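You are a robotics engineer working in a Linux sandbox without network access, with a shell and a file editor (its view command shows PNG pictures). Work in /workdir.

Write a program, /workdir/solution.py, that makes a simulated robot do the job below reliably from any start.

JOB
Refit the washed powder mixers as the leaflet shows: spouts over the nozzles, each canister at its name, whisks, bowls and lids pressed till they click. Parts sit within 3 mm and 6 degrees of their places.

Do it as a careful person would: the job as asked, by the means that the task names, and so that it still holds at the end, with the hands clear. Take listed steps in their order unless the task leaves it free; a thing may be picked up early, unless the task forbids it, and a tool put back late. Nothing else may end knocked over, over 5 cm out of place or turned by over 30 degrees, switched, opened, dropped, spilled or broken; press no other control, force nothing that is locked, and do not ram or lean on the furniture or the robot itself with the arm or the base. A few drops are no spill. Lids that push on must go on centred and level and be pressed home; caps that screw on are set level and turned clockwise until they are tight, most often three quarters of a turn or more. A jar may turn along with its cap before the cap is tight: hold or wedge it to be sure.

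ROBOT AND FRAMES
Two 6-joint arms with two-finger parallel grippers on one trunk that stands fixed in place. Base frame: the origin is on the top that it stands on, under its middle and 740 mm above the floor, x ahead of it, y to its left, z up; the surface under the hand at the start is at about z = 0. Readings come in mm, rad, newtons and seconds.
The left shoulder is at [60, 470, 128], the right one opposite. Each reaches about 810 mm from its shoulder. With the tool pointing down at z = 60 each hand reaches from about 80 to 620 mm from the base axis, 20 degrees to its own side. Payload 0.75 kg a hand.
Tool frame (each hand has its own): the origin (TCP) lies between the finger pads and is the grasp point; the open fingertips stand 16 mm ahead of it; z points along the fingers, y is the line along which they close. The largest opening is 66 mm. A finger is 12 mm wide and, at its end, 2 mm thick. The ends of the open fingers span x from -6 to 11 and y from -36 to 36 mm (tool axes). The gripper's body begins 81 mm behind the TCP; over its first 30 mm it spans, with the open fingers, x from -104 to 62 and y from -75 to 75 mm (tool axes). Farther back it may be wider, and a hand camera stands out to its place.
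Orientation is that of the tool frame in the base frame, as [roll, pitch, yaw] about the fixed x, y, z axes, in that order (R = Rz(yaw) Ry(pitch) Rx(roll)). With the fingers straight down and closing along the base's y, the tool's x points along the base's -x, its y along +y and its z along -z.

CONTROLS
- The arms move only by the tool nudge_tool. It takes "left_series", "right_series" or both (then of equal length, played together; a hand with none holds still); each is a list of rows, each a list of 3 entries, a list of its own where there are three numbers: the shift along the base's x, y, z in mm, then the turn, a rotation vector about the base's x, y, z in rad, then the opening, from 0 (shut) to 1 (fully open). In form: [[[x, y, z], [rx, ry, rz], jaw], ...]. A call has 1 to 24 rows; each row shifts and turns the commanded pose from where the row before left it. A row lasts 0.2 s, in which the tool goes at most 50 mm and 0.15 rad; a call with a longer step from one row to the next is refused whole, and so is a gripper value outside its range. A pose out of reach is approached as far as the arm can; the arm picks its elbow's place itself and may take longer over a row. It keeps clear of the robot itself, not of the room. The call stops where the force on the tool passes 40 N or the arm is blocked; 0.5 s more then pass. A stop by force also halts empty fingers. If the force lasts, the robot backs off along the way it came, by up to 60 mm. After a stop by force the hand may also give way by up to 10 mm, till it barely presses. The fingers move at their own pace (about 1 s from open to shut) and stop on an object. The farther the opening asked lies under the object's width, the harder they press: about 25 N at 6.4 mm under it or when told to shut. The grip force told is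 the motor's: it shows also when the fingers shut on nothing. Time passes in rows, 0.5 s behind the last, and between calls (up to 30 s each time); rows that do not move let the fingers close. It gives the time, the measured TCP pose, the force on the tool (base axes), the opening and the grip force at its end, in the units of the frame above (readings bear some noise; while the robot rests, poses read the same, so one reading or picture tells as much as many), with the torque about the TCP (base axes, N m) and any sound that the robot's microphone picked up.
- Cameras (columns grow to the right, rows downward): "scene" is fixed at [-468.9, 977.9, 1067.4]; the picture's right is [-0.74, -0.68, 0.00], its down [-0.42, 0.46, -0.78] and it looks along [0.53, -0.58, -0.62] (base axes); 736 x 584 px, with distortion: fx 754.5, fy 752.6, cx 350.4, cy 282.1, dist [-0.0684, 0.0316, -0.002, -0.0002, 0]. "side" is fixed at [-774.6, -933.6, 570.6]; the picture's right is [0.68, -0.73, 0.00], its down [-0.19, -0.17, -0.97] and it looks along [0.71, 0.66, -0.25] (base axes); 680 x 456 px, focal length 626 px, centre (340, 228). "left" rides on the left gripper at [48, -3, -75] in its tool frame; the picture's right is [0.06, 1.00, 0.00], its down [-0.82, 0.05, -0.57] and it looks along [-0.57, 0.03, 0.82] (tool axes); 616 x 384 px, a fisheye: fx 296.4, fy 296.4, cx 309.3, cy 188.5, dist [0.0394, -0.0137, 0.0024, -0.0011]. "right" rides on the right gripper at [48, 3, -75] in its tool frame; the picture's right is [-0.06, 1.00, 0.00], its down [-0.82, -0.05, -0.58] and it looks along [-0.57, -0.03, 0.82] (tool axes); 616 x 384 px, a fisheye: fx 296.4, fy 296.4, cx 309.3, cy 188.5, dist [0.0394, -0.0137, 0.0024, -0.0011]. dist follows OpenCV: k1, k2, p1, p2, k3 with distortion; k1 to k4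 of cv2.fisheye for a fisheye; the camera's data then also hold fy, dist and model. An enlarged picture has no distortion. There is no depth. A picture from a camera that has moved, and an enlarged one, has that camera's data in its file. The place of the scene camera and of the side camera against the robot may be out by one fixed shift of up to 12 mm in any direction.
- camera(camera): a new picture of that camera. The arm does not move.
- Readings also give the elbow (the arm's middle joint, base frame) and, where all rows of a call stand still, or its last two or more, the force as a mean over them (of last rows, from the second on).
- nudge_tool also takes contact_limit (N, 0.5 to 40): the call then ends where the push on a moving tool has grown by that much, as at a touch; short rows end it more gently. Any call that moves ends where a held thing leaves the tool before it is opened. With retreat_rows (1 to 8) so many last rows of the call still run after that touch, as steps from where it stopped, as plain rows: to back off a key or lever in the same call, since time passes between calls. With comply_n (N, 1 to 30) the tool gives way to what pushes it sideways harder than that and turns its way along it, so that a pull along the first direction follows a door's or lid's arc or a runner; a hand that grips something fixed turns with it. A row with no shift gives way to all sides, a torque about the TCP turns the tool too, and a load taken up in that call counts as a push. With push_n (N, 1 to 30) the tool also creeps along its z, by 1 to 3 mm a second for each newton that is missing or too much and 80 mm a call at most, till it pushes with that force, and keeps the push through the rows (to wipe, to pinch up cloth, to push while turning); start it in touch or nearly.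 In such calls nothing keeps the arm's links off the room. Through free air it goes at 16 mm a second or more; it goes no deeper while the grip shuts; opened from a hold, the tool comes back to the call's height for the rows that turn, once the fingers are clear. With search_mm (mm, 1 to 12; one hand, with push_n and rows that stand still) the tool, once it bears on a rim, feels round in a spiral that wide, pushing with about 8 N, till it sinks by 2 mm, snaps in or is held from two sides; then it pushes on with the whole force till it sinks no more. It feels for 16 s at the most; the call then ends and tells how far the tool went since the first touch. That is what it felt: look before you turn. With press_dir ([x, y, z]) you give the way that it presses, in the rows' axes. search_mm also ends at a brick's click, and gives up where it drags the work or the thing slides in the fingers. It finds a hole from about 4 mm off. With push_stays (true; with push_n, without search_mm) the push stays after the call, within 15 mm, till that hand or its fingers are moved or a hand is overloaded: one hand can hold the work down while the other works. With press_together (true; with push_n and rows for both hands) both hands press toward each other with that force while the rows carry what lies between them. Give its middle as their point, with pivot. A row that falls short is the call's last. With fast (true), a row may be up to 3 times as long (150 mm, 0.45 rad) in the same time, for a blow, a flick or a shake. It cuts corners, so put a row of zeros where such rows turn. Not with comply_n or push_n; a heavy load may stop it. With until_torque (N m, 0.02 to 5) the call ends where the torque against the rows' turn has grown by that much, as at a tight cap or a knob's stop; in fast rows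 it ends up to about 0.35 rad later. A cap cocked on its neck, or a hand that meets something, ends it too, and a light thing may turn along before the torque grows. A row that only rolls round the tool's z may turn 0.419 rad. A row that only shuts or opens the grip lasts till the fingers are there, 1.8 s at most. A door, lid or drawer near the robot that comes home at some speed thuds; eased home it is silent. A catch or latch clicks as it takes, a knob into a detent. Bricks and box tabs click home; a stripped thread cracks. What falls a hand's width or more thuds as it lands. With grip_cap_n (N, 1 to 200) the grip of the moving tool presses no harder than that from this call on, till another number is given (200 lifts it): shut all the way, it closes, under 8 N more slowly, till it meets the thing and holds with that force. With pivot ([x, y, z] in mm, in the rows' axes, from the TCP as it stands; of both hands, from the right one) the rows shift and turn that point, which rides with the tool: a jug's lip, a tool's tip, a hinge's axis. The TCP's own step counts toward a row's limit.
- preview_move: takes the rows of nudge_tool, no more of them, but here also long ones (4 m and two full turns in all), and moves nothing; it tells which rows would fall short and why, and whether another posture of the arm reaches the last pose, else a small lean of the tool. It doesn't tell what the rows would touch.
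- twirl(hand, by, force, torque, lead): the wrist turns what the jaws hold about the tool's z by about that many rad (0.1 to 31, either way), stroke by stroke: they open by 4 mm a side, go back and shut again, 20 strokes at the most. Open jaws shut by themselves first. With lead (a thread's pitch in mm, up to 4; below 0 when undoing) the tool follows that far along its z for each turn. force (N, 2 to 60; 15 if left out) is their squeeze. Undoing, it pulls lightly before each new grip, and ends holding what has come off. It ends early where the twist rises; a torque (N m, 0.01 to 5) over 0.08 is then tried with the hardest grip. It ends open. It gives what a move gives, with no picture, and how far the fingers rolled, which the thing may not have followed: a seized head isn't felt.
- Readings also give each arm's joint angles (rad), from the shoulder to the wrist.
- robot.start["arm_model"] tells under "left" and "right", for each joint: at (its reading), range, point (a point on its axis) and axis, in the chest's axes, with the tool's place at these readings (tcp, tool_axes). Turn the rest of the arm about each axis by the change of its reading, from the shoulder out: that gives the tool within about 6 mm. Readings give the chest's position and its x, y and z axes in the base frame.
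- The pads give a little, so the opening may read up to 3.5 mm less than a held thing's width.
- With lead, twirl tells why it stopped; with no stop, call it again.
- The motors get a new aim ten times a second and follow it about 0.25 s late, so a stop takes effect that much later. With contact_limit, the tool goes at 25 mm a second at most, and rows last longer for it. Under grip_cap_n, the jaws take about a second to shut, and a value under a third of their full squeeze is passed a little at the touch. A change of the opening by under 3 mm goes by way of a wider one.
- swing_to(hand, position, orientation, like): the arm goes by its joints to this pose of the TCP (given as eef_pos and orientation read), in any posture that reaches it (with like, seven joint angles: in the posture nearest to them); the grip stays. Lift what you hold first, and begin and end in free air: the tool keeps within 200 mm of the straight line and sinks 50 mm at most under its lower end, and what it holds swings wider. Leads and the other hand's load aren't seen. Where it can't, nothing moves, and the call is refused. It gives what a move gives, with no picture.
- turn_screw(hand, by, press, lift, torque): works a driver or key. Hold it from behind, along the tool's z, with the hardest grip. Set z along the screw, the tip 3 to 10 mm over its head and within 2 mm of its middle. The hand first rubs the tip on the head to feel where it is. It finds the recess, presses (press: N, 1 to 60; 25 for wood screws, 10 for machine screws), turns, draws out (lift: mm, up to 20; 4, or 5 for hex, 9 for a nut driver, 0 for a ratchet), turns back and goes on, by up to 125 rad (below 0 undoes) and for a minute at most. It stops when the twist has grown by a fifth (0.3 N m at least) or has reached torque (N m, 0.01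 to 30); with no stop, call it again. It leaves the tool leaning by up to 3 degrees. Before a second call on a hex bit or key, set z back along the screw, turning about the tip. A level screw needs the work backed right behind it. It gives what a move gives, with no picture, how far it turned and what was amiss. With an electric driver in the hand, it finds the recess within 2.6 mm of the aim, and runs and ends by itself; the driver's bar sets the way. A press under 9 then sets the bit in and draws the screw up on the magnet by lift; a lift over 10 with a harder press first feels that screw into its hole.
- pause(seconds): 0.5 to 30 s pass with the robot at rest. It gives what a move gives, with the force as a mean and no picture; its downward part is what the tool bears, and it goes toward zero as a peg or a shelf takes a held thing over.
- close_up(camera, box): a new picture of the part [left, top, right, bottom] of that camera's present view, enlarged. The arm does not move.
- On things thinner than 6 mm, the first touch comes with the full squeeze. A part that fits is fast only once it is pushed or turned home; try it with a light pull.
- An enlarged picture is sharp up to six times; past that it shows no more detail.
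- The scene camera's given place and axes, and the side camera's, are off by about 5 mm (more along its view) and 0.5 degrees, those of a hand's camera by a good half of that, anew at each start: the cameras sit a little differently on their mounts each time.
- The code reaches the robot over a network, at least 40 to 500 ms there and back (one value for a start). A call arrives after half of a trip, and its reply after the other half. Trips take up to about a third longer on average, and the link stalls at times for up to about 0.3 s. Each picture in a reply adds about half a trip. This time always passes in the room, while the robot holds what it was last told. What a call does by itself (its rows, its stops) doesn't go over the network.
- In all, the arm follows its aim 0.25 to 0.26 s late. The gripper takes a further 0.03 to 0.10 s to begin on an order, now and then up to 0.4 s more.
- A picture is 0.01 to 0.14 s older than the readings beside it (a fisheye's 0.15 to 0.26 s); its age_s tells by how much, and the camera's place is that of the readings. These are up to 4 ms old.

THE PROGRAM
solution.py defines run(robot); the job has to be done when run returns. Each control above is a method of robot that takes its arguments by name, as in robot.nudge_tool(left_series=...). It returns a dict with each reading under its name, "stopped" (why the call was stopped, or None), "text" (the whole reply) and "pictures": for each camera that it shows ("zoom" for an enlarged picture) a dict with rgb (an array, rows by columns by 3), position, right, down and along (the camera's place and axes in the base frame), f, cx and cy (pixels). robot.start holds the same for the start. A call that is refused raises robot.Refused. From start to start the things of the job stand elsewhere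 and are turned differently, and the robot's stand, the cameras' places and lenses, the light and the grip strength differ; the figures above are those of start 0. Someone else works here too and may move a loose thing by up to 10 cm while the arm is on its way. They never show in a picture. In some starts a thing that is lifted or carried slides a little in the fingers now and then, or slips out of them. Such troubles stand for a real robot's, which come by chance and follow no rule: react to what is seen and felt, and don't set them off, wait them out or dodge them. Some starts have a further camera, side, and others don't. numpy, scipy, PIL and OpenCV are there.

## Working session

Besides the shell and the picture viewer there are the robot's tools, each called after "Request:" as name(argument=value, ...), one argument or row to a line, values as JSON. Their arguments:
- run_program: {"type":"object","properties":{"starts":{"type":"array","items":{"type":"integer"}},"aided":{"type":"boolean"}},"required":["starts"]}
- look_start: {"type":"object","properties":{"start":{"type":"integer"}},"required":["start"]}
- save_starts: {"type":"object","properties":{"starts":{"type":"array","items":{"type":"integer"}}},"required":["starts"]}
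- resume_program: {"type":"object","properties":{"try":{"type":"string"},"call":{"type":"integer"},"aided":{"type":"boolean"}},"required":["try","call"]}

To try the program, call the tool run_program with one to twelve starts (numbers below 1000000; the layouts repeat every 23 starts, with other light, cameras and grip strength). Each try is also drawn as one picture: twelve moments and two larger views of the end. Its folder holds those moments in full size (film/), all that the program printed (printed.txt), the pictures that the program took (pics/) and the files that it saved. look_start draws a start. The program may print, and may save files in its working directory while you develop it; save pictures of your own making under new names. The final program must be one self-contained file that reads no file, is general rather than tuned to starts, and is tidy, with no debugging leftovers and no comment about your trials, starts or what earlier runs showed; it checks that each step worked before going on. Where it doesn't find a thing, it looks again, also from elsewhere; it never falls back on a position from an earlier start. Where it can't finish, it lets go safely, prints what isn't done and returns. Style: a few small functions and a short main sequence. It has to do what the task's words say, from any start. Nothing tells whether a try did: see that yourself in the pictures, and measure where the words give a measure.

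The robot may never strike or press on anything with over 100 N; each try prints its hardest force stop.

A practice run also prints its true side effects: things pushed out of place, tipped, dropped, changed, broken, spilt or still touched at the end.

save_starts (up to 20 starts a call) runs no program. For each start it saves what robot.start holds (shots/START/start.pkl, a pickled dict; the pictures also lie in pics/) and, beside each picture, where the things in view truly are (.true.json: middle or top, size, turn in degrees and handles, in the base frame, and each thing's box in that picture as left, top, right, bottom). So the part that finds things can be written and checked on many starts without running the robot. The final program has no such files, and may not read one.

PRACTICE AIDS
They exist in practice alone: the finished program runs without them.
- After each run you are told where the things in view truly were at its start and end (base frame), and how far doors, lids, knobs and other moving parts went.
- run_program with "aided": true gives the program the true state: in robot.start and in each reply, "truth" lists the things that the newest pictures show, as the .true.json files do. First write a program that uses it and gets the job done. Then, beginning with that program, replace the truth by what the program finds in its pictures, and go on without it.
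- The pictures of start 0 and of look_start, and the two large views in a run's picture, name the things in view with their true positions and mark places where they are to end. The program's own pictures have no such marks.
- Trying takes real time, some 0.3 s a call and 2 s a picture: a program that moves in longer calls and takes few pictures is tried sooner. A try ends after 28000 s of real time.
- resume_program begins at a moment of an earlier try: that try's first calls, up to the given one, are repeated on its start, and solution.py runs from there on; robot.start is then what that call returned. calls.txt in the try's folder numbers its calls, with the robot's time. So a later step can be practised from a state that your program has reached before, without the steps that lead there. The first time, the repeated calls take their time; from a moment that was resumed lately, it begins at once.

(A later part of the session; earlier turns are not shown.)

```bash
cd /workdir; cat dev/src/d_view.py dev/src/e_arm.py dev/src/f_gauge.py
```

```text
# ------------------------------------------------------------------ vision

class View:
    """One picture, with its lens.  Points are given in the camera's own axes."""

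    def __init__(self, picture):
        self.rgb = picture["rgb"]
        self.stated = from_axes([picture["right"], picture["down"], picture["along"]], picture["position"])
        self.focal = np.array([picture["f"], picture.get("fy", picture["f"])])
        self.centre = np.array([picture["cx"], picture["cy"]]) - 0.5
        self.model, self.dist = picture.get("model"), picture.get("dist")
        self.size = np.array(self.rgb.shape[1::-1])
        self.tones = cv2.GaussianBlur(self.rgb.astype(np.float32), (0, 0), 0.8) + 12

    def project(self, points):
        xy = points[..., :2] / np.maximum(points[..., 2:], 1e-3)
        r = np.maximum(norm(xy, axis=-1, keepdims=True), 1e-9)
        if self.model == "fisheye":
            a = np.arctan(r)
            xy = xy / r * a * np.polyval([*self.dist[::-1], 1], a * a)
        elif self.model:
            k1, k2, p1, p2, k3 = self.dist
            x, y, rr = xy[..., :1], xy[..., 1:], np.minimum(r * r, 1)
            xy = xy * np.polyval([k3, k2, k1, 1], rr) + np.concatenate(
                [2 * p1 * x * y + p2 * (rr + 2 * x * x), p1 * (rr + 2 * y * y) + 2 * p2 * x * y], -1)
        return xy * self.focal + self.centre

    def holds(self, pixels, border=3):
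        return np.all((pixels > border) & (pixels < self.size - 1 - border), -1)


def sample(image, pixels):
    grid = pixels.reshape(-1, pixels.shape[-2], 2).astype(np.float32)
    values = cv2.remap(image, grid[..., 0], grid[..., 1], cv2.INTER_LINEAR, borderMode=cv2.BORDER_REPLICATE)
    return values.reshape(pixels.shape[:-1] + image.shape[2:])


def seen_edges(view, shape, T, screens=NOTHING):
    """The edge rows of a shape at T that the picture shows, past the screens (both in camera axes)."""
    rows = shape.outline(inv(T)[:3, 3])
    points = apply(T, rows[:, :3])
    inside = (points[:, 2] > 10) & view.holds(view.project(points))
    rows, points = rows[inside], points[inside]
    return rows[~hidden(points, np.vstack([apply(T, shape.triangles), screens.triangles]))]


def traced(view, rows, T):
    """The edges' pixels and their unit normals in the picture."""
    points = apply(T, rows[:, :3])
    pixels = view.project(points)
    along = unit(view.project(points + 0.1 * rows[:, 3:6] @ T[:3, :3].T) - pixels)
    return pixels, along[:, ::-1] * [-1, 1]


def steps_across(view, pixels, normals, reach, keep=4):
    """The strongest steps of tone across each edge: where they lie along its normal, and their strength."""
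    across = np.arange(-reach - 2, reach + 3)
    line = pixels[:, None] + across[:, None] * normals[:, None]
    side = (normals[:, ::-1] * [1, -1])[:, None]
    profile = sum(sample(view.tones, line + k * side) for k in (-1.5, 0, 1.5)) / 3
    slope = norm(profile[:, 2:] - profile[:, :-2], axis=2)
    before, here, after = slope[:, :-2], slope[:, 1:-1], slope[:, 2:]
    peaks = np.where((here >= before) & (here > after), here / profile[:, 2:-2].mean(2), 0)
    places = across[2:-2] + 0.5 * (after - before) / np.maximum(2 * here - before - after, 1e-6)
    best = np.argsort(-peaks, axis=1)[:, :keep]
    return np.take_along_axis(places, best, 1), np.take_along_axis(peaks, best, 1)


def pixel_jacobian(view, rows, T, normals):
    """How a step of the pose (as for moved) carries each edge along its normal."""
    points = apply(T, rows[:, :3])
    pixels = view.project(points)
    slope = np.stack([np.sum((view.project(points + 0.01 * e) - pixels) * normals, 1) / 0.01 for e in (X, Y, Z)], 1)
    return np.hstack([slope, np.cross(points - T[:3, 3], slope)])


def best_shift(view, pixels, normals, weights, reach):
    """The shift of the whole outline in the picture that lays it best on edges of the same direction."""
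    gx, gy = (cv2.Sobel(np.log(cv2.GaussianBlur(view.tones, (0, 0), 1.0)), cv2.CV_32F, i, 1 - i, scale=0.25) for i in (1, 0))
    field = np.dstack([np.sum(gx * gx - gy * gy, 2), np.sum(2 * gx * gy, 2)])
    field /= norm(field, axis=2, keepdims=True) + 0.01
    field = np.pad(cv2.GaussianBlur(field, (0, 0), 1.0), ((reach, reach), (reach, reach), (0, 0)))
    doubled = np.c_[normals[:, 0] ** 2 - normals[:, 1] ** 2, 2 * normals[:, 0] * normals[:, 1]] * weights[:, None]
    score = np.zeros((2 * reach + 1,) * 2, np.float32)
    for (u, v), d in list(zip(np.rint(pixels).astype(int), doubled.astype(np.float32)))[::1 + len(pixels) // 700]:
        score += field[v:v + 2 * reach + 1, u:u + 2 * reach + 1] @ d
    return np.array(np.unravel_index(score.argmax(), score.shape))[::-1] - reach


class Fit:
    """A shape's pose in a camera's axes, the weight of that finding, and how well the edges bore it out."""

    def __init__(self, T, weight=np.zeros((6, 6)), support=0.0, count=0):
        self.T, self.weight, self.support, self.count = T, weight, support, count


def fit_shape(view, shape, start, spread, screens=NOTHING, reach=0, stages=(10, 5, 3)):
    """Lay a shape on the picture's edges.  spread is the covariance of the start pose;
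    with reach the outline is first sought that many pixels around."""
    prior, T = np.linalg.inv(spread), start
    for stage, span in enumerate(stages):
        rows = seen_edges(view, shape, T, screens)
        if len(rows) < 12:
            return Fit(start)
        pixels, normals = traced(view, rows, T)
        if reach and stage == 0:
            shift = best_shift(view, pixels, normals, 1 / (0.3 + rows[:, 13]), reach)
            J = pixel_jacobian(view, rows, T, normals) / np.sqrt(len(rows) / 10)
            T = moved(T, np.linalg.solve(J.T @ J + prior, J.T @ (normals @ shift) / np.sqrt(len(rows) / 10)))
            pixels, normals = traced(view, rows, T)
        places, strength = steps_across(view, pixels, normals, span)
        trust = np.clip((strength - 0.03) / 0.12, 0, 1) * np.sqrt(strength / (strength[:, :1] + 1e-6))
        noise = np.hypot(0.45, rows[:, 13] * view.focal[0] / norm(apply(T, rows[:, :3]), axis=1))
        J = pixel_jacobian(view, rows, T, normals)
        for width in span * np.array([0.6, 0.45, 0.3, 0.2, 0.15]):
            miss = places - np.sum((view.project(apply(T, rows[:, :3])) - pixels) * normals, 1)[:, None]
            scale = np.hypot(width, 1.5 * noise)[:, None]
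            votes = trust * np.exp(-0.5 * (miss / scale) ** 2)
            pick = votes.argmax(1)[:, None]
            vote, miss = (np.take_along_axis(a, pick, 1)[:, 0] for a in (votes, miss))
            w = vote / (6 * (noise ** 2 + 0.3 * width ** 2))
            weight = J.T @ (J * w[:, None])
            T = moved(T, np.linalg.solve(weight + prior, J.T @ (w * miss) - prior @ offset(T, start)))
    fit = Fit(T, weight, np.average(vote, weights=1 / (0.3 + rows[:, 13])), len(rows))
    fit.rows, fit.vote, fit.miss, fit.normals, fit.w = rows, vote, miss, normals, w  #DEV
    return fit


# -------------------------------------------------------------------- arms

UPPER_ARM, CROOK, FOREARM, HAND = 305.9, 0.1959, 300.0, 199.7
FULL_GAP = 66.0
STICTION = np.array([5, 9.5, 5.5, 2.3, 2, 3.5]) / 1000  # how far each joint's aim leads it before it moves
LEVERS = np.array([450, 400, 300, 90, 180, 70])  # about how far the hand goes with a radian of each joint
STILL = np.zeros(6)


class Trouble(Exception):
    """A step did not work out."""


def linkage(q, shoulder):
    """For joint angles (or many): the tool's pose, a point on each joint's axis, and those axes."""
    q = np.moveaxis(q, -1, 0)
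    waist = turn(2, q[0])
    forearm = waist @ turn(1, q[1] + q[2])
    rolled = forearm @ turn(2, q[3])
    hand = rolled @ turn(1, q[4]) @ turn(2, q[5])
    elbow = shoulder + UPPER_ARM * (waist @ turn(1, q[1] + CROOK))[..., 2]
    wrist = elbow + FOREARM * forearm[..., 2]
    points = np.stack([shoulder + 0 * elbow] * 2 + [elbow] + [wrist] * 3, -2)
    axes = np.stack([waist[..., 2], waist[..., 1], waist[..., 1], forearm[..., 2], rolled[..., 1], hand[..., 2]], -2)
    return pose(hand, wrist + HAND * hand[..., 2]), points, axes


def joint_angles(T, shoulder):
    """The joint angles for a tool pose (or many); a pose beyond reach gives a straight arm."""
    wrist = T[..., :3, 3] - HAND * T[..., :3, 2] - shoulder
    span = norm(wrist, axis=-1)
    waist, lean = np.arctan2(wrist[..., 1], wrist[..., 0]), np.arccos(wrist[..., 2] / span)
    up, down = (np.arccos(np.clip((a * a + span * span - b * b) / (2 * a * span), -1, 1))
                for a, b in ((UPPER_ARM, FOREARM), (FOREARM, UPPER_ARM)))
    R = np.swapaxes(turn(2, waist) @ turn(1, lean + down), -1, -2) @ T[..., :3, :3]
    return np.stack([waist, lean - up - CROOK, up + down + CROOK, np.arctan2(R[..., 1, 2], R[..., 0, 2]),
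                     np.arccos(np.clip(R[..., 2, 2], -1, 1)), np.arctan2(R[..., 2, 1], -R[..., 2, 0])], -1)


def weight_torques(q):
    """What the arm's own weight puts on each joint (N m)."""
    T, points, axes = linkage(q, np.zeros(3))
    centres = np.array([0.6 * points[2], 0.7 * points[2] + 0.3 * points[3], 0.3 * points[2] + 0.7 * points[3],
                        T[:3, 3] - 115 * T[:3, 2] - 7 * T[:3, 0]])
    borne = np.array([0.8, 0.32, 0.41, 0.72]) * (np.arange(6)[:, None] <= [1, 2, 3, 5])
    return np.sum(np.cross(np.sum(borne[..., None] * (centres - points[:, None]), 1), -0.00981 * Z) * axes, 1)


class Arm:
    """One arm.  Its poses are true ones: the motors' readings put right by self.errors, which are
    six joint offsets, six joint flexes (rad per N m) and a step of the tool on the wrist."""

    def __init__(self, robot, side):
        model = robot.start["arm_model"][side]
        self.robot, self.side, self.reading = robot, side, robot.start
        self.shoulder = np.add(model["point"][1], robot.start["chest position"])
        self.limits = np.array(model["range"])[[0, 1, 3, 4, 5, 6]]
        self.lens = View(robot.start["pictures"][side])
        self.stated_mount = inv(self.read_pose()) @ self.lens.stated
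        self.mount, self.mount_support = self.stated_mount, 0.0
        self.errors, self.fix, self.lead = np.zeros(18), np.eye(4), np.zeros(6)
        self.jaw, self.load = 1.0, None

    def read(self, name):
        return np.array(self.reading[f"{self.side}_{name}"])

    def read_pose(self):
        return pose(Rotation.from_euler("xyz", self.read("orientation")).as_matrix(), self.read("eef_pos"))

    def joints(self):
        return joint_angles(self.read_pose(), self.shoulder)

    def slack(self, q):
        return self.errors[:6] + self.errors[6:12] * weight_torques(q)

    def tool_at(self, q):
        return linkage(q + self.slack(q), self.shoulder)[0] @ moved(np.eye(4), self.errors[12:])

    def tool(self):
        """Where the tool is; self.fix is what the last look at the machine added to the model."""
        return self.fix @ self.tool_at(self.joints())

    def true_joints(self):
        return self.joints() + wrap(joint_angles(self.tool(), self.shoulder) - self.joints())

    def joints_for(self, T):
        q = joint_angles(inv(self.fix) @ T @ inv(moved(np.eye(4), self.errors[12:])), self.shoulder)
        return q - self.slack(q - self.errors[:6])

    def play(self, steps, **options):
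        """Send steps of the tool (as for moved) and tell why they were stopped, if they were."""
        rows = [[s[:3].tolist(), s[3:].tolist(), float(self.jaw)] for s in np.reshape(steps, (-1, 6))]
        for i in range(0, len(rows), 24):
            try:
                self.reading = self.robot.nudge_tool(**{f"{self.side}_series": rows[i:i + 24]}, **options)
            except self.robot.Refused as refusal:
                raise Trouble(f"a move was refused: {refusal}")
            stopped = self.reading["stopped"] or next((self.reading[key] for key in self.reading if "out of reach" in key), None)
            log('    STOP', self.robot.n, stopped[:110]) if stopped and 'it sank' not in stopped else None  #DEV
            log('    HEARD', self.robot.n, self.reading['heard']) if self.reading.get('heard') else None  #DEV
            if stopped:
                return stopped

    def steer(self, path, **options):
        """Move the joints' aims as along a path of joint angles, and keep track of how far they lead the joints."""
        for step in np.diff(path, axis=0):
            self.lead = np.clip(self.lead + step, -STICTION, STICTION)
        T = linkage(path, self.shoulder)[0]
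        steps = [offset(b, a) for a, b in zip(T, T[1:])]
        shares = [int(max(norm(step[:3]) / 49, norm(step[3:]) / 0.148)) + 1 for step in steps]
        return self.play([step / n for step, n in zip(steps, shares) for _ in range(n)] + [STILL], **options)

    def follow(self, waypoints, pace):
        """Go by the joints through closely set waypoints, easing in and out."""
        path = np.vstack([self.joints(), waypoints])
        T = linkage(path, self.shoulder)[0]
        turns = Rotation.from_matrix(T[1:, :3, :3] @ np.swapaxes(T[:-1, :3, :3], 1, 2)).magnitude()
        effort = np.r_[0, np.cumsum(np.maximum(norm(np.diff(T[:, :3, 3], axis=0), axis=1) / 44, turns / 0.135) / pace)]
        speed = np.r_[0.2, 0.6, np.ones(max(0, int(effort[-1]) - 1)), 0.7, 0.4, 0.2, 0.08, 0.03]
        marks = np.r_[0, np.cumsum(speed)] * effort[-1] / speed.sum()
        return self.steer(np.stack([np.interp(marks, effort, column) for column in path.T], 1))

    def slide(self, T, pace=1.0, **options):
        """Go straight to T: first the aims take up the joints' friction, then the joints ease along."""
        start, here = self.joints(), self.tool()
        step = offset(T, here)
        t = np.linspace(0, 1, int(4 + 1.2 * np.sqrt(norm(step[:3]) + 200 * norm(step[3:])) / pace))
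        line = np.array([self.joints_for(moved(here, share * step)) for share in t * t * (3 - 2 * t)])
        line -= line[0]
        way = np.sign(line[-1]) * (np.abs(line[-1]) > 0.0012)
        take_up = way * STICTION - np.abs(way) * self.lead
        stopped = self.steer(start + np.vstack([STILL, 0.45 * take_up, 0.8 * take_up, take_up + np.abs(way) * line[1:]]), **options)
        stuck = (way != 0) & ((self.joints() - start) * way < np.minimum(0.0025, np.abs(line[-1]) / 2))
        self.lead[stuck] *= 0.75
        return stopped

    def swivelled(self, goal, point):
        """The tool turned by the wrist's joints, the finest ones, so that it heads as at the goal and a point of it
        lies plumb over its place there."""
        T = self.tool()
        T = T @ flat(0, 0, 0, offset(goal, T)[5] / min(T[2, 2], -0.5))
        wrist = T[:3, 3] - HAND * T[:3, 2]
        reach = apply(T, point) - wrist
        wanted = np.r_[(apply(goal, point) - wrist)[:2], 0]
        wanted[2] = -np.sqrt(max(0, reach @ reach - wanted @ wanted))
        return pose(rot(np.cross(unit(reach), unit(wanted))), wrist) @ shifted(T, -wrist)

    def settle(self, T, point=(0, 0, 0), within=1.0, level=3.0, heading=0.025, tries=5):
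        """Bring the tool to T, till one point of it is within so many mm of its place sideways and in level."""
        for left in range(tries, -1, -1):
            miss, askew = apply(T, point) - apply(self.tool(), point), offset(T, self.tool())[3:]
            trail.append('%.1f,%.1f/%.1f' % (norm(miss[:2]), miss[2], norm(askew) / DEG))  #DEV
            near = norm(miss[:2]) < 3.5 and abs(miss[2]) < level and norm(askew) < 0.025
            if not left or (near and norm(miss[:2]) < within and abs(askew[2]) < heading):
                break
            stopped = self.slide(self.swivelled(T, point) if near else T)
            if stopped:
                raise Trouble(f"the hand was stopped: {stopped}")
        log('  settle', *trail); trail.clear()  #DEV
        if norm(miss[:2]) > within + 3 or abs(miss[2]) > level + 4 or norm(askew) > 0.05:
            raise Trouble("the hand does not get to its place")

    def grip(self, gap, **options):
        self.jaw = gap / FULL_GAP
        self.play([STILL] * 2, **options)

    def look(self, points=()):
        """A picture from the hand's camera, enlarged round the points if they lie close enough together."""
        lens = self.lens
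        pixels = lens.project(apply(inv(self.tool() @ self.mount), points)) if len(points) else np.array([(0, 0), lens.size])
        low, high = np.maximum(pixels.min(0), 0), np.minimum(pixels.max(0), lens.size)
        if max(high - low) > 1.15 * lens.size[1]:
            view = View(self.robot.camera(camera=self.side)["pictures"][self.side])
        else:
            half = np.clip(max(high - low) / 2, 52, lens.size[1] / 2)
            middle = np.clip((low + high) / 2, half, lens.size - half)
            frame = np.rint(np.r_[middle - half, middle + half]).astype(int).tolist()
            view = View(self.robot.close_up(camera=self.side, box=frame)["pictures"]["zoom"])
        view.arm, view.joints, view.gap = self, self.joints(), self.read("finger_gap")
        view.camera, view.screens = self.tool() @ self.mount, fingers(view.gap).placed(inv(self.mount)).edgeless()
        return view


# ------------------------------------------------------------- calibration

def spread(mm, degrees):
    """A pose's covariance from its standard errors, each one number or three."""
    return np.diag(np.r_[np.ones(3) * mm, np.ones(3) * degrees * DEG] ** 2)


def lever(arm):
    """Carries a small step about one point to a point that lies by arm from it."""
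    return np.block([[np.eye(3), -np.cross(np.eye(3), arm)], [np.zeros((3, 3)), np.eye(3)]])


def both(R):
    return np.kron(np.eye(2), R)


def camera_doubt(view, T, mm, degrees):
    """The covariance that a doubt about the camera's place lays on a thing at T."""
    A = lever(T[:3, 3] - view.camera[:3, 3])
    return A @ spread(mm, degrees) @ A.T


def measure(view, shape, T, doubt, screens=NOTHING, **options):
    """fit_shape for a shape thought to be at T in the room; the screens are given in the room too."""
    eye = inv(view.camera)
    B = both(eye[:3, :3])
    fit = fit_shape(view, shape, eye @ T, B @ doubt @ B.T, view.screens + screens.placed(eye), **options)
    fit.seen, fit.T, fit.weight = fit.T, view.camera @ fit.T, B.T @ fit.weight @ B
    return fit


class Gauge:
    """Finds the machine's place and both arms' errors from the hand cameras' views of the machine."""

    ARM_DOUBT = np.r_[[0.04] * 6, 1e-6, 0.002, 0.007, 0.01, 0.01, 1e-6, [1.0] * 3, [0.005] * 3]
    MACHINE_DOUBT = np.array([100, 100, 0.3, 1e-4, 1e-4, 0.3])

    def __init__(self, arms, machine):
        self.arms, self.machine, self.sights = arms, machine, []
        self.prior = np.r_[self.ARM_DOUBT, self.ARM_DOUBT, self.MACHINE_DOUBT] ** -2
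        self.covariance = np.diag(1 / self.prior)

    def slopes(self, arm, q):
        """How the machine, as seen from these joint angles, parts from the model with each unknown."""
        tool, points, axes = linkage(q + arm.slack(q), arm.shoulder)
        joints = np.vstack([np.cross(axes, self.machine[:3, 3] - points).T, axes.T])
        J = np.hstack([np.zeros((6, 36)), -np.eye(6)])
        first = 18 * self.arms.index(arm)
        J[:, first:first + 18] = np.hstack([joints, joints * weight_torques(q),
                                            lever(self.machine[:3, 3] - tool[:3, 3]) @ both(tool[:3, :3])])
        return J

    def doubt(self, view):
        J = self.slopes(view.arm, view.joints)
        return J @ self.covariance @ J.T + camera_doubt(view, self.machine, 0.8, 0.15)

    def add(self, view, fit):
        doubt = np.linalg.inv(fit.weight + np.linalg.inv(spread(50, 20))) + camera_doubt(view, self.machine, 0.6, 0.1)
        self.sights.append((view.arm, view.joints, fit.seen, np.linalg.inv(doubt)))
        for robust in (len(self.sights) > 12, True, True):
            self.solve(robust)

    def solve(self, robust):
        H = np.diag(self.prior)
        g = -self.prior * np.r_[self.arms[0].errors, self.arms[1].errors, 0, 0, self.machine[2, 3], 0, 0, 0]
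        for arm, q, seen, weight in self.sights:
            miss, J = offset(self.machine, arm.tool_at(q) @ arm.mount @ seen), self.slopes(arm, q)
            weight = weight / (1 + robust * (miss @ weight @ miss) / 15)
            H, g = H + J.T @ weight @ J, g + J.T @ weight @ miss
        self.covariance = np.linalg.inv(H)
        step = self.covariance @ g
        self.arms[0].errors += step[:18]
        self.arms[1].errors += step[18:36]
        self.machine = moved(self.machine, step[36:])
```

```bash
cd /workdir; cat dev/src/g_room.py dev/src/h_start.py dev/src/i_kinds.py dev/src/j_plan.py
```

```text
# ------------------------------------------------------ obstacles and paths

def cuboid(x0, x1, y0, y1, z0, z1):
    return flat((x0 + x1) / 2, (y0 + y1) / 2, (z0 + z1) / 2), np.array([x1 - x0, y1 - y0, z1 - z0]) / 2, False


def cylinder(radius, z0, z1, x=0.0, y=0.0):
    return flat(x, y, (z0 + z1) / 2), np.array([radius, radius, (z1 - z0) / 2]), True


def set_at(T, solids):
    return [(T @ S, half, is_round) for S, half, is_round in solids]


MACHINE_SOLIDS = ([cuboid(-34.3, 39.6, -99.2, 99.2, 0, DECK), cuboid(39.6, 165.2, -99.2, 99.2, 0, TOWER),
                   cuboid(-67.8, -34.3, -79.6, 79.6, BRACKET - 4, BRACKET), cuboid(-36.5, 168, -117.4, 117.4, 0, 3.1)]
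                  + [solid for y in LANES for solid in (cuboid(42, 162, y - 32.6, y + 32.6, 100, 148),
                                                        cylinder(14.8, 40, 65, y=y), cylinder(3, 40, 76, y=y))])
TABLE_TOP = cuboid(-2000, 2000, -2000, 2000, -400, 0)
ROBOT_SOLIDS = ([cylinder(50, 0, 90), cylinder(70, 380, 600, -181)] + set_at(pose(rot(-20 * DEG * Y), (10, 0, 60)), [cylinder(22, 0, 450)])
                + [cylinder(radius, 0, top, 60, y) for y in (470, -470) for radius, top in ((132, 20), (115, 80), (62, 170))])


def clearances(balls, solids):
    """How far each ball (x, y, z, radius) stays from the solids, as far as that is under 50 mm."""
    x, y, z, radius = np.array(balls.reshape(-1, 4).T, np.float32, order="C")
    gaps, reach = np.full(len(x), 50.0), 50 + radius
    for T, half, is_round in solids:
        (cx, cy, cz), (ex, ey, ez) = np.float32([T[:3, 3], np.abs(T[:3, :3]) @ half])
        near = np.flatnonzero(np.maximum(np.maximum(np.abs(x - cx) - ex, np.abs(y - cy) - ey), z - (cz + ez)) < reach)
        local = np.abs(T[:3, :3].T @ [x[near] - cx, y[near] - cy, z[near] - cz])
        if is_round:
            local[0], local[1] = np.hypot(local[0], local[1]), 0
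        beyond = local - half[:, None]
        gap = norm(np.maximum(beyond, 0), axis=0) + np.minimum(beyond.max(0), 0) - radius[near]
        gaps[near] = np.minimum(gaps[near], gap)
    return gaps.reshape(balls.shape[:-1])


def hand_balls(gap):
    """Balls that cover the hand, in the tool's axes."""
    half = []
    for z in (15.9, 9, 1, -8, -18):
        u = (15.9 - z) / 67
        half += [(x, y, z, 4 * u) for x in np.linspace(-1.2 - 24 * u, 9 + 13 * u, 3) for y in (7 * u, 1.6 + 30 * u)]
    half += [(x, y, z, 12) for z, xs, ys in ((-33, (-11, 10), (14, 17)), (-50, (-17, 0, 19), (15, 25)), (-68, (-15, 15), (25,)))
             for x in xs for y in ys]
    half = np.array(half) + [0, gap / 2, 0, 0]
    body = [(x, y, -96, 17) for x in (-12, 14) for y in (-60, -36, -12, 12, 36, 60)]
    body += [(x, y, -87, 7) for x in (-20, 0, 20) for y in (-69, 69)]
    body += [(50, 0, -78, 17), (34, 0, -86, 14), (-48, 0, -116, 22), (-80, 8, -116, 33), (-80, -8, -116, 33),
             (0, 0, -125, 40), (0, 0, -160, 42), (0, 0, -200, 48)]
    return np.vstack([half, half * [1, -1, 1, 1], body])


def arm_clearance(arm, q, balls, solids):
    """The least clearance of the forearm and of the balls that ride on the tool, for each row of true joint angles."""
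    T, points, _ = linkage(q, arm.shoulder)
    share = np.linspace(0.15, 0.8, 5)[:, None]
    centres = np.concatenate([apply(T, balls[:, :3]), points[:, 2:3] * share + points[:, 3:4] * (1 - share)], 1)
    radii = np.broadcast_to(np.r_[balls[:, 3], [36] * 5][:, None], centres.shape[:2] + (1,))
    return clearances(np.concatenate([centres, radii], -1), solids + [TABLE_TOP]).min(1)


def joint_room(arm, q):
    """How far true joint angles stay from the joints' limits, a straight elbow and a straight wrist."""
    low, high = np.clip(arm.limits.T + arm.errors[:6] + [[0.06], [-0.06]], -2.9, 2.9)
    low[2], low[4] = CROOK + max(0, arm.errors[2]) + 0.22, 0.25
    return np.minimum(q - low, high - q).min(-1)


def hand_pose(point, heading, tilt, roll=0.0):
    """The tool leaning toward the heading; with no roll its camera rides behind it."""
    return pose(turn(2, heading) @ turn(1, np.pi - tilt) @ turn(2, roll), point)


def backed(T, up, back):
    """A tool pose (or many) raised by up and drawn back along its own axis."""
    return pose(T[..., :3, :3], T[..., :3, 3] + np.multiply.outer(up, Z) - np.expand_dims(back, -1) * T[..., :3, 2])


def home(arm):
    return hand_pose(arm.shoulder + [250, 0, 190], 0, 0.1)


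def carried_balls(arm):
    balls = hand_balls(max(arm.jaw * FULL_GAP, arm.read("finger_gap")))
    if arm.load:
        points = arm.load.kind.shape.edges[:, :3]
        points = apply(arm.load.in_hand, points[::len(points) // 60])
        balls = np.vstack([balls, np.c_[points, np.full(len(points), 2)]])
    return balls


def between(a, b):
    return np.linspace(a, b, 2 + int(norm((b - a) * LEVERS) / 14))


def spills(arm):
    return arm.load is not None and arm.load.kind in (MATCHA, COCOA)


def stepping_stones(arm, ends):
    """Joint angles to choose a way from: its two ends, places over them, and many more round the straight way."""
    chance = np.random.default_rng(0)
    over = [backed(T, *grid((0, 25, 60, 110, 170), (0, 30, 70)))[1:] for T in linkage(ends, arm.shoulder)[0]]
    q = ends[0] + chance.uniform(-0.1, 1.1, (1200, 1)) * (ends[1] - ends[0])
    q += chance.normal([0, -0.3, 0, 0, 0, 0], [0.35, 0.3, 0.4, 0.25, 0.35, 0.2], q.shape) * chance.uniform(0.2, 1.2, (len(q), 1))
    if spills(arm):
        T, points, _ = linkage(q, arm.shoulder)
        R = rot(1.8 * np.cross(T[:, :3, :3] @ arm.load.in_hand[:3, 2], unit(T[:, :3, :3] @ arm.load.in_hand[:3, 2] + Z))) @ T[:, :3, :3]
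        q = joint_angles(pose(R, points[:, 3] + HAND * R[..., 2]), arm.shoulder)
    return np.vstack([ends, joint_angles(np.vstack(over), arm.shoulder), q])


class Way:
    """A way for a hand and its load from one set of true joint angles to another."""

    def __init__(self, arm, ends, solids):
        self.arm, self.ends, self.solids, self.balls = arm, ends, solids, carried_balls(arm)
        self.end_gaps, self.end_room = arm_clearance(arm, ends, self.balls, solids), joint_room(arm, ends).min()

    def tolls(self, q):
        """1 in the open, more near things and the joints' limits, and inf where the arm must not be."""
        gaps, room = arm_clearance(self.arm, q, self.balls, self.solids), joint_room(self.arm, q)
        least = np.minimum(10, np.min(self.end_gaps - 1.5 + 0.03 * norm((q[:, None] - self.ends) * LEVERS, axis=2), 1))
        tolls = 1 + (np.maximum(0, 35 - gaps) / 10) ** 2 + (np.maximum(0, 0.25 - room) / 0.1) ** 2
        if spills(self.arm):
            tolls += ((1 - (linkage(q, self.arm.shoulder)[0] @ self.arm.load.in_hand)[:, 2, 2]) / 0.025) ** 2
        return np.where((gaps > least) & (room > min(0.04, self.end_room - 0.01)), tolls, np.inf)

    def costs(self, starts, goals):
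        """What it costs to go straight by the joints from each start to its goal."""
        legs = [between(a, b) for a, b in zip(starts, goals)]
        tolls = np.split(self.tolls(np.vstack(legs)), np.cumsum([len(leg) for leg in legs[:-1]], dtype=int))
        return np.array([toll.mean() for toll in tolls]) * (norm((goals - starts) * LEVERS, axis=1) + 1)

    def cheapest(self, stones, costs):
        """The cheapest chain of stones from the first to the second; the costs are guesses till they are checked."""
        checked = np.zeros(costs.shape, bool)
        for _ in range(200):
            totals, before = dijkstra(costs, indices=0, return_predecessors=True)
            if np.isinf(totals[1]):
                break
            chain = [1]
            while chain[0]:
                chain.insert(0, before[chain[0]])
            legs = [(a, b) for a, b in zip(chain, chain[1:]) if not checked[a, b]]
            if not legs:
                return stones[chain]
            a, b = np.transpose(legs)
            costs[a, b] = costs[b, a] = self.costs(stones[a], stones[b])
            checked[a, b] = checked[b, a] = True
        raise Trouble("no clear way for the hand")

    def find(self):
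        """The corners of the way."""
        if self.costs(self.ends[:1], self.ends[1:])[0] < 1.3 * norm((self.ends[1] - self.ends[0]) * LEVERS) + 60:
            return self.ends
        stones = stepping_stones(self.arm, self.ends)
        tolls = self.tolls(stones)
        keep = np.union1d([0, 1], np.flatnonzero(np.isfinite(tolls))[:350])
        stones, tolls = stones[keep], np.minimum(tolls[keep], 30)
        lengths = norm((stones[:, None] - stones) * LEVERS, axis=2) + 1
        near = lengths <= np.sort(lengths, 1)[:, :20].max(1)
        corners = self.cheapest(stones, np.where(near | near.T, lengths * (tolls[:, None] + tolls) / 2 + 15, np.inf))
        corners = np.vstack([corners[0], corners[-1], corners[1:-1]])
        return self.cheapest(corners, norm((corners[:, None] - corners) * LEVERS, axis=2) + 1)


def travel(arm, T, solids):
    """Take the hand and its load to T."""
    way = Way(arm, np.array([arm.true_joints(), joint_angles(T, arm.shoulder)]), solids)
    corners = way.find()
    path = np.vstack([between(a, b)[1:] for a, b in zip(corners, corners[1:])])
    pace = (0.8 if arm.load else 1.0) / np.minimum(way.tolls(path), 9) ** 0.25
    log('  way', len(corners), 'gap %.0f room %.2f' % (arm_clearance(arm, path, way.balls, solids).min(), joint_room(arm, path).min())) if pace.min() < 0.5 else None  #DEV
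    stopped = arm.follow([arm.joints_for(U) for U in linkage(path, arm.shoulder)[0]], pace)
    if stopped:
        raise Trouble(f"the hand was stopped on its way: {stopped}")
# ------------------------------------------------------- getting the bearings

def find_mount(arm):
    """Find where the camera truly sits on the hand, from how it sees the fingers."""
    view = arm.look(apply(arm.tool(), grid((-10, 10), (-45, 45), (-10, 20)).T))
    for along in range(-16, 17, 4):
        fit = fit_shape(view, fingers(view.gap), shifted(inv(arm.stated_mount), along * Z), spread(3.5, 0.3), reach=40)
        if fit.support > arm.mount_support:
            arm.mount, arm.mount_support = inv(fit.T), fit.support
    log('MOUNT', arm.side, 'sup %.2f' % arm.mount_support, f1(offset(inv(arm.mount), inv(arm.stated_mount)) * K6))  #DEV


def sight_machine(view, gauge, screens=NOTHING):
    """Measure the machine in a view, from where the gauge expects it."""
    doubt = gauge.doubt(view)
    reach = 3 * np.sqrt(np.trace(doubt[:3, :3])) * view.focal[0] / norm(gauge.machine[:3, 3] - view.camera[:3, 3])
    return measure(view, MACHINE, gauge.machine, 2 * doubt, screens, reach=int(np.clip(reach, 8, 60)), stages=(9, 5, 3, 3))


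def search_machine(view):
    """The best of many tries to lay the machine on a picture, anywhere between the arms."""
    fits = []
    for x, y, yaw in itertools.product((230, 310, 390), (-80, 0, 80), (-0.1, 0.1)):
        T = flat(x, y, 0, yaw)
        fits.append(measure(view, MACHINE, T, spread((40, 40, 1), (0.1, 0.1, 6)) + camera_doubt(view, T, 8, 2.5),
                            reach=45, stages=(12, 8, 5)))
    best = max(fits, key=lambda fit: fit.support * np.sqrt(fit.count))
    return measure(view, MACHINE, best.T, spread(10, 2), stages=(6, 4, 3))


# ------------------------------------------------------------ kinds of parts

class Grasps:
    """Tool poses, in a part's axes, that grip it.

    A grip tells where the fingers meet the part (x, sideways, height), how low they may go, the width there,
    how much that grip is disliked, and from which headings it can be taken.  The fingers may come askew by a tip
    or a twist, which the part follows as they shut, and steeply from above instead of along their own axis.
    """

    def __init__(self, grips, turns, leans, tips=(0,), twists=(0,), steeps=(0,)):
        rows = np.hstack([grid(*np.transpose([(n, *grip[:6])]), grip[6], leans, tips, twists, steeps)
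                          for n, grip in enumerate(grips)])
        n, x, side, height, floor, self.width, dislike, heading, lean, tip, twist, self.steep = rows
        self.dislike = dislike + (lean / 35) ** 2 + (np.maximum(0, lean - 15) / 25) ** 2 + (tip / 15) ** 2 + (twist / 20) ** 2
        self.family = np.unique(np.c_[n, lean, heading % (360 // turns)], axis=0, return_inverse=True)[1].ravel()
        lean, tip = lean * DEG, tip * DEG
        bite = (height - floor - 5 * np.abs(np.sin(lean)) - self.width / 2 * np.abs(np.sin(tip))) / np.cos(lean)
        spot = flat(x, 0, height, heading * DEG) @ flat(0, side)
        hand = pose(turn(1, np.pi - lean)) @ flat(-3.5, 0, np.minimum(bite, 14) - 15.9)
        self.held, self.open = spot @ hand, spot @ pose(turn(2, twist * DEG) @ turn(0, tip)) @ hand


class Kind:
    """What is known of a thing: its colour, looks and bulk, how many turns leave it the same, and how it may lie."""

    def __init__(self, name, colour, shape, solids, turns, rests=()):
        self.name, self.colour, self.shape, self.solids, self.turns = name, colour, shape, solids, turns
        self.rests, self.size = [np.eye(4), *rests], np.ptp(shape.edges[:, :2], axis=0)
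        self.known_by(shape, shape, turns)

    def known_by(self, coloured, body, body_turns, spout=None):
        """The faces that show its colour, and its body, which so many turns leave the same but for the spout."""
        self.specks, self.body, self.body_turns, self.spout = coloured.specks(60), body, body_turns, spout
        return self

    def seated(self, x, z, depth, over=0.0, clicks=False):
        """Its seat in a lane, how deep it goes into that, and from what height it has to come down."""
        self.seat, self.depth, self.hover, self.clicks = (x, z), depth, max(over, depth) + 16, clicks
        return self

    def gripped(self, *grips, rough=(), squeeze=25.0, **askew):
        """The grips that can seat it, and rough ones that only serve to get it out of a tight spot."""
        self.grasps, self.squeeze = Grasps(grips, self.turns, range(-60, 61, 10)), squeeze
        self.rough = Grasps(rough or grips, self.turns, range(-55, 56, 5), steeps=(0, 1), **askew)
        return self


def lying(degrees, middle, height):
    """A part tipped over by so many degrees, with the point that far up its axis at that height."""
    return pose(rot(Y * degrees * DEG), Z * height) @ flat(0, 0, -middle)


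def canister(name, colour):
    return (Kind(name, colour, CANISTER_SHAPE, [cuboid(-55.1, 55.1, -27.9, 27.9, 0, 100), cuboid(-106, -55, -9.2, 9.2, 5, 32)], 1)
            .known_by(walls(-55.1, 55.1, -27.9, 27.9, 0, 35, 0.1), box(-55.1, 55.1, -27.9, 27.9, 0, 100), 2, CHUTE)
            .seated(BAY_X, TOWER, 7.9).gripped(*[(x, 0, 86, 70, 55.8, d, (0, 180)) for x, d in ((-8, 0), (-25, 1.5), (10, 1.5))]))


ROUND, FINELY = range(0, 360, 15), np.arange(0, 360, 7.5)
SEAL = (Kind("seal", "red", SEAL_SHAPE, [cylinder(20, 0, 9)], 24).seated(0, DECK, 10.3, 21)
        .gripped((0, 0, 6, 1.5, 40, 0, ROUND), squeeze=6, tips=(-10, 0, 10),
                 rough=[(0, side, 6, 1.5, 4.7, 0, FINELY) for side in (17.7, -17.7)]))
WHISK = (Kind("whisk", "white", WHISK_SHAPE, [cylinder(14, 0, 8), cylinder(6.5, 0, 26)], 24).seated(0, 66.3, 9.5, clicks=True)
         .gripped((0, 0, 19, 10, 13, 0, ROUND), tips=range(-20, 21, 10), rough=[(0, 0, 20, 11, 13, 0, FINELY)]))
NOZZLE = (Kind("nozzle", "amber", NOZZLE_SHAPE, [cylinder(7.5, 0, 22), cylinder(11.6, 21.6, 34)], 24,
               [flat(0, 0, 8), lying(79.5, 17, 10.4), lying(64, 17, 14)])
          .seated(HOLE_X, BRACKET - 21.6, 21.6).gripped((0, 0, 29, 23.5, 23.1, 0, ROUND), twists=(0, 5, 10)))
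BOWL = (Kind("bowl", "grey", CUP + SPOUT, [cylinder(24.1, 0, 40), cylinder(29, 36, 62), cuboid(-57, -20, -5, 5, 7, 28)], 1)
        .known_by(lathe([(28, 50), (28, 62), (26, 62), (26, 50)]), CUP, 36, SPOUT).seated(0, DECK, 10.3, 36.4, clicks=True)
        .gripped((0, 0, 55, 46, 58, 0, ROUND), rough=[(0, side, 55, 47, 3.7, 0, ROUND) for side in (27.1, -27.1)]))
TRAP = (Kind("steam trap", "black", TRAP_SHAPE, [cylinder(29, 0, 20)], 24).seated(0, DECK + 54, 8)
        .gripped((0, 0, 14.5, 9, 58, 0, ROUND), tips=range(-30, 31, 10),
                 rough=[(0, side, 13.5, 5, 12.2, 0, FINELY) for side in (22.9, -22.9)]))
MATCHA, COCOA = canister("matcha canister", "green"), canister("cocoa canister", "brown")
LID = (Kind("lid", "black", LID_SHAPE, [cuboid(-55.5, 55.5, -28.3, 28.3, 0, 13.1), cuboid(-25, 25, -6.6, 6.6, 0, 27.6)], 2)
       .seated(BAY_X, TOWER + 93.2, 6.8, clicks=True)
       .gripped((0, 0, 22, 15, 13.2, 0, (0, 180)), (0, 0, 22, 15, 50, 1.5, (90, 270)), tips=(-10, 0, 10), twists=range(-30, 31, 10),
                rough=[(x, 0, 22, 15, 13.2, abs(x) / 30, (0, 180)) for x in (-15, 0, 15)]))
STAND = Kind("nozzle stand", "blue", STAND_SHAPE,
             [cuboid(-50, 50, -25, 25, 0, 8), cylinder(11.5, 0, 22, 26), cylinder(11.5, 0, 22, -26)], 2)
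LEAFLET = Kind("leaflet", "white", LEAFLET_SHAPE,
               [cuboid(0, 97, -212, 212, 0, 265)] + set_at(pose(rot(20 * DEG * Y), (-96.5, 0, 0)), [cuboid(-2, 90, -212, 212, 0, 283)]), 1)
LEAFLET.specks = np.array([(-96.5 + z * 0.364, y, z) for y in range(-203, 204, 14) for z in (6, 16)])


class Thing:
    """A part or a bystander.  bound is the lane that it is meant for, lane the one in which it is seated;
    in_hand and width are set while it is held."""

    def __init__(self, kind, T):
        self.kind, self.T = kind, T
        self.bound = self.lane = self.in_hand = self.width = None


# ---------------------------------------------------------- choosing grasps

def turned_ways(T, turns):
    return T @ flat(0, 0, 0, np.arange(turns) * 2 * np.pi / turns)


def opening(width):
    return min(FULL_GAP, width + 18)


def tool_costs(arm, tools, widths, way, solids):
    """How awkward each tool pose is, with its way in and out as (up, back) pairs; inf if it cannot be.
    At the pose itself the fingertips may come as near to things as they have to."""
    q = [joint_angles(backed(tools, *step), arm.shoulder) for step in [(0, 0)] + way]
    room, widths = np.min([joint_room(arm, angles) for angles in q], 0), np.broadcast_to(widths, len(tools))
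    clear = np.where(room > 0, 30.0, -1.0)
    for (step, angles), width in itertools.product(enumerate(q), set(widths)):
        rows, balls = np.nonzero((clear > 0) & (widths == width))[0], hand_balls(opening(width))
        if len(rows):
            clear[rows] = np.minimum(clear[rows], arm_clearance(arm, angles[rows], balls[balls[:, 2] < (99 if step else -25)], solids))
    strain = (np.maximum(0, 0.3 - room) / 0.15) ** 2 + 0.1 * q[0][:, 3] ** 2 + 0.03 * q[0][:, 5] ** 2
    return np.where(clear > 1, strain + (np.maximum(0, 10 - clear) / 2.5) ** 2, np.inf)


def approach(steep, distance):
    return 3 + distance / 30 + 0.6 * steep * distance, (1 - steep) * distance


def lift(steep, T):
    """Straight up out of a socket; from the table, the way that the hand came."""
    return (32, 0) if T[2, 3] > 4 and T[2, 2] > 0.9 else (14 + 20 * steep, 22 * (1 - steep))


def pick_costs(arm, grasps, T, solids):
    way = [(8, 0), approach(grasps.steep, 20), approach(grasps.steep, 60), lift(grasps.steep, T)]
    return grasps.dislike + tool_costs(arm, T @ grasps.open, grasps.width, way, solids)


def place_way(hover):
    return [(8, 0), (hover, 0), (15, 40)]


def place_costs(arm, kind, T, solids):
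    """For each grasp, the least cost among those that the part's symmetry makes equal to it."""
    grasps = kind.grasps
    least = np.full(len(grasps.held), np.inf)
    np.minimum.at(least, grasps.family, tool_costs(arm, T @ grasps.held, grasps.width, place_way(kind.hover), solids))
    return least[grasps.family]


class Pick:
    """The cheapest in a table of costs, which has a row for each arm and a column for each grasp.
    If it is direct, the hand can take the part straight to its seat."""

    def __init__(self, bench, part, grasps, costs, direct=False):
        arm, n = np.unravel_index(np.argmin(costs), np.shape(costs))
        self.part, self.arm, self.cost, self.direct = part, bench.arms[arm], np.min(costs), direct
        self.held, self.open, self.width, self.steep = grasps.held[n], grasps.open[n], grasps.width[n], grasps.steep[n]


def plan_pick(bench, part, seat):
    """How to pick a part up: so that it can go to the seat, unless that is much the harder way."""
    kind, solids = part.kind, bench.solids(part)
    picks = np.array([pick_costs(arm, kind.grasps, part.T, solids) for arm in bench.arms])
    easiest = Pick(bench, part, kind.grasps, picks)
    if easiest.cost > 5:
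        rough = Pick(bench, part, kind.rough, [3 + pick_costs(arm, kind.rough, part.T, solids) for arm in bench.arms])
        easiest = min(easiest, rough, key=lambda pick: pick.cost)
    if seat is None:
        return easiest
    direct = Pick(bench, part, kind.grasps, picks + [place_costs(arm, kind, seat, solids) for arm in bench.arms], True)
    return direct if direct.cost < easiest.cost + 4 else easiest


def stopover(bench, arm, seat):
    """A free place on the table where the hand can set its load down, for a hand to take it on to the seat."""
    part, kind, solids = arm.load, arm.load.kind, bench.solids()
    x, y, yaw = grid(range(90, 480, 30), range(-330, 331, 30), np.array(ROUND) * DEG)
    places, rim = flat(x, y, 0, yaw), kind.shape.edges[::len(kind.shape.edges) // 40, :3]
    room = clearances(np.insert(apply(places, rim), 3, 0, axis=2), solids).min(1)

    def costs_at(arm, tool, width):
        costs = np.full(len(places), np.inf)
        costs[room > 15] = tool_costs(arm, places[room > 15] @ tool, width, place_way(35), solids)
        return costs.reshape(-1, kind.turns, 24 // kind.turns).min(1, keepdims=True).repeat(kind.turns, 1).ravel()

    grasps = kind.grasps
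    onward = np.array([place_costs(other, kind, seat, solids) + grasps.dislike for other in bench.arms])
    onward[:, np.setdiff1d(np.arange(len(grasps.held)), np.unique(grasps.family, return_index=True)[1])] = np.inf
    best = zip(*np.unravel_index(np.argsort(onward, axis=None)[:6], onward.shape))
    costs = np.min([onward[a, n] + costs_at(bench.arms[a], grasps.held[n], grasps.width[n]) for a, n in best], 0)
    costs = np.minimum(costs, 30) + costs_at(arm, inv(part.in_hand), part.width) + (np.maximum(0, 45 - room) / 15) ** 2
    if np.isinf(costs.min()):
        raise Trouble(f"no free place for the {kind.name}")
    log('  stopover cost %.1f' % costs.min())  #DEV
    return places[np.argmin(costs + norm(places[:, :3, 3] - arm.tool()[:3, 3], axis=1) / 600)]
```

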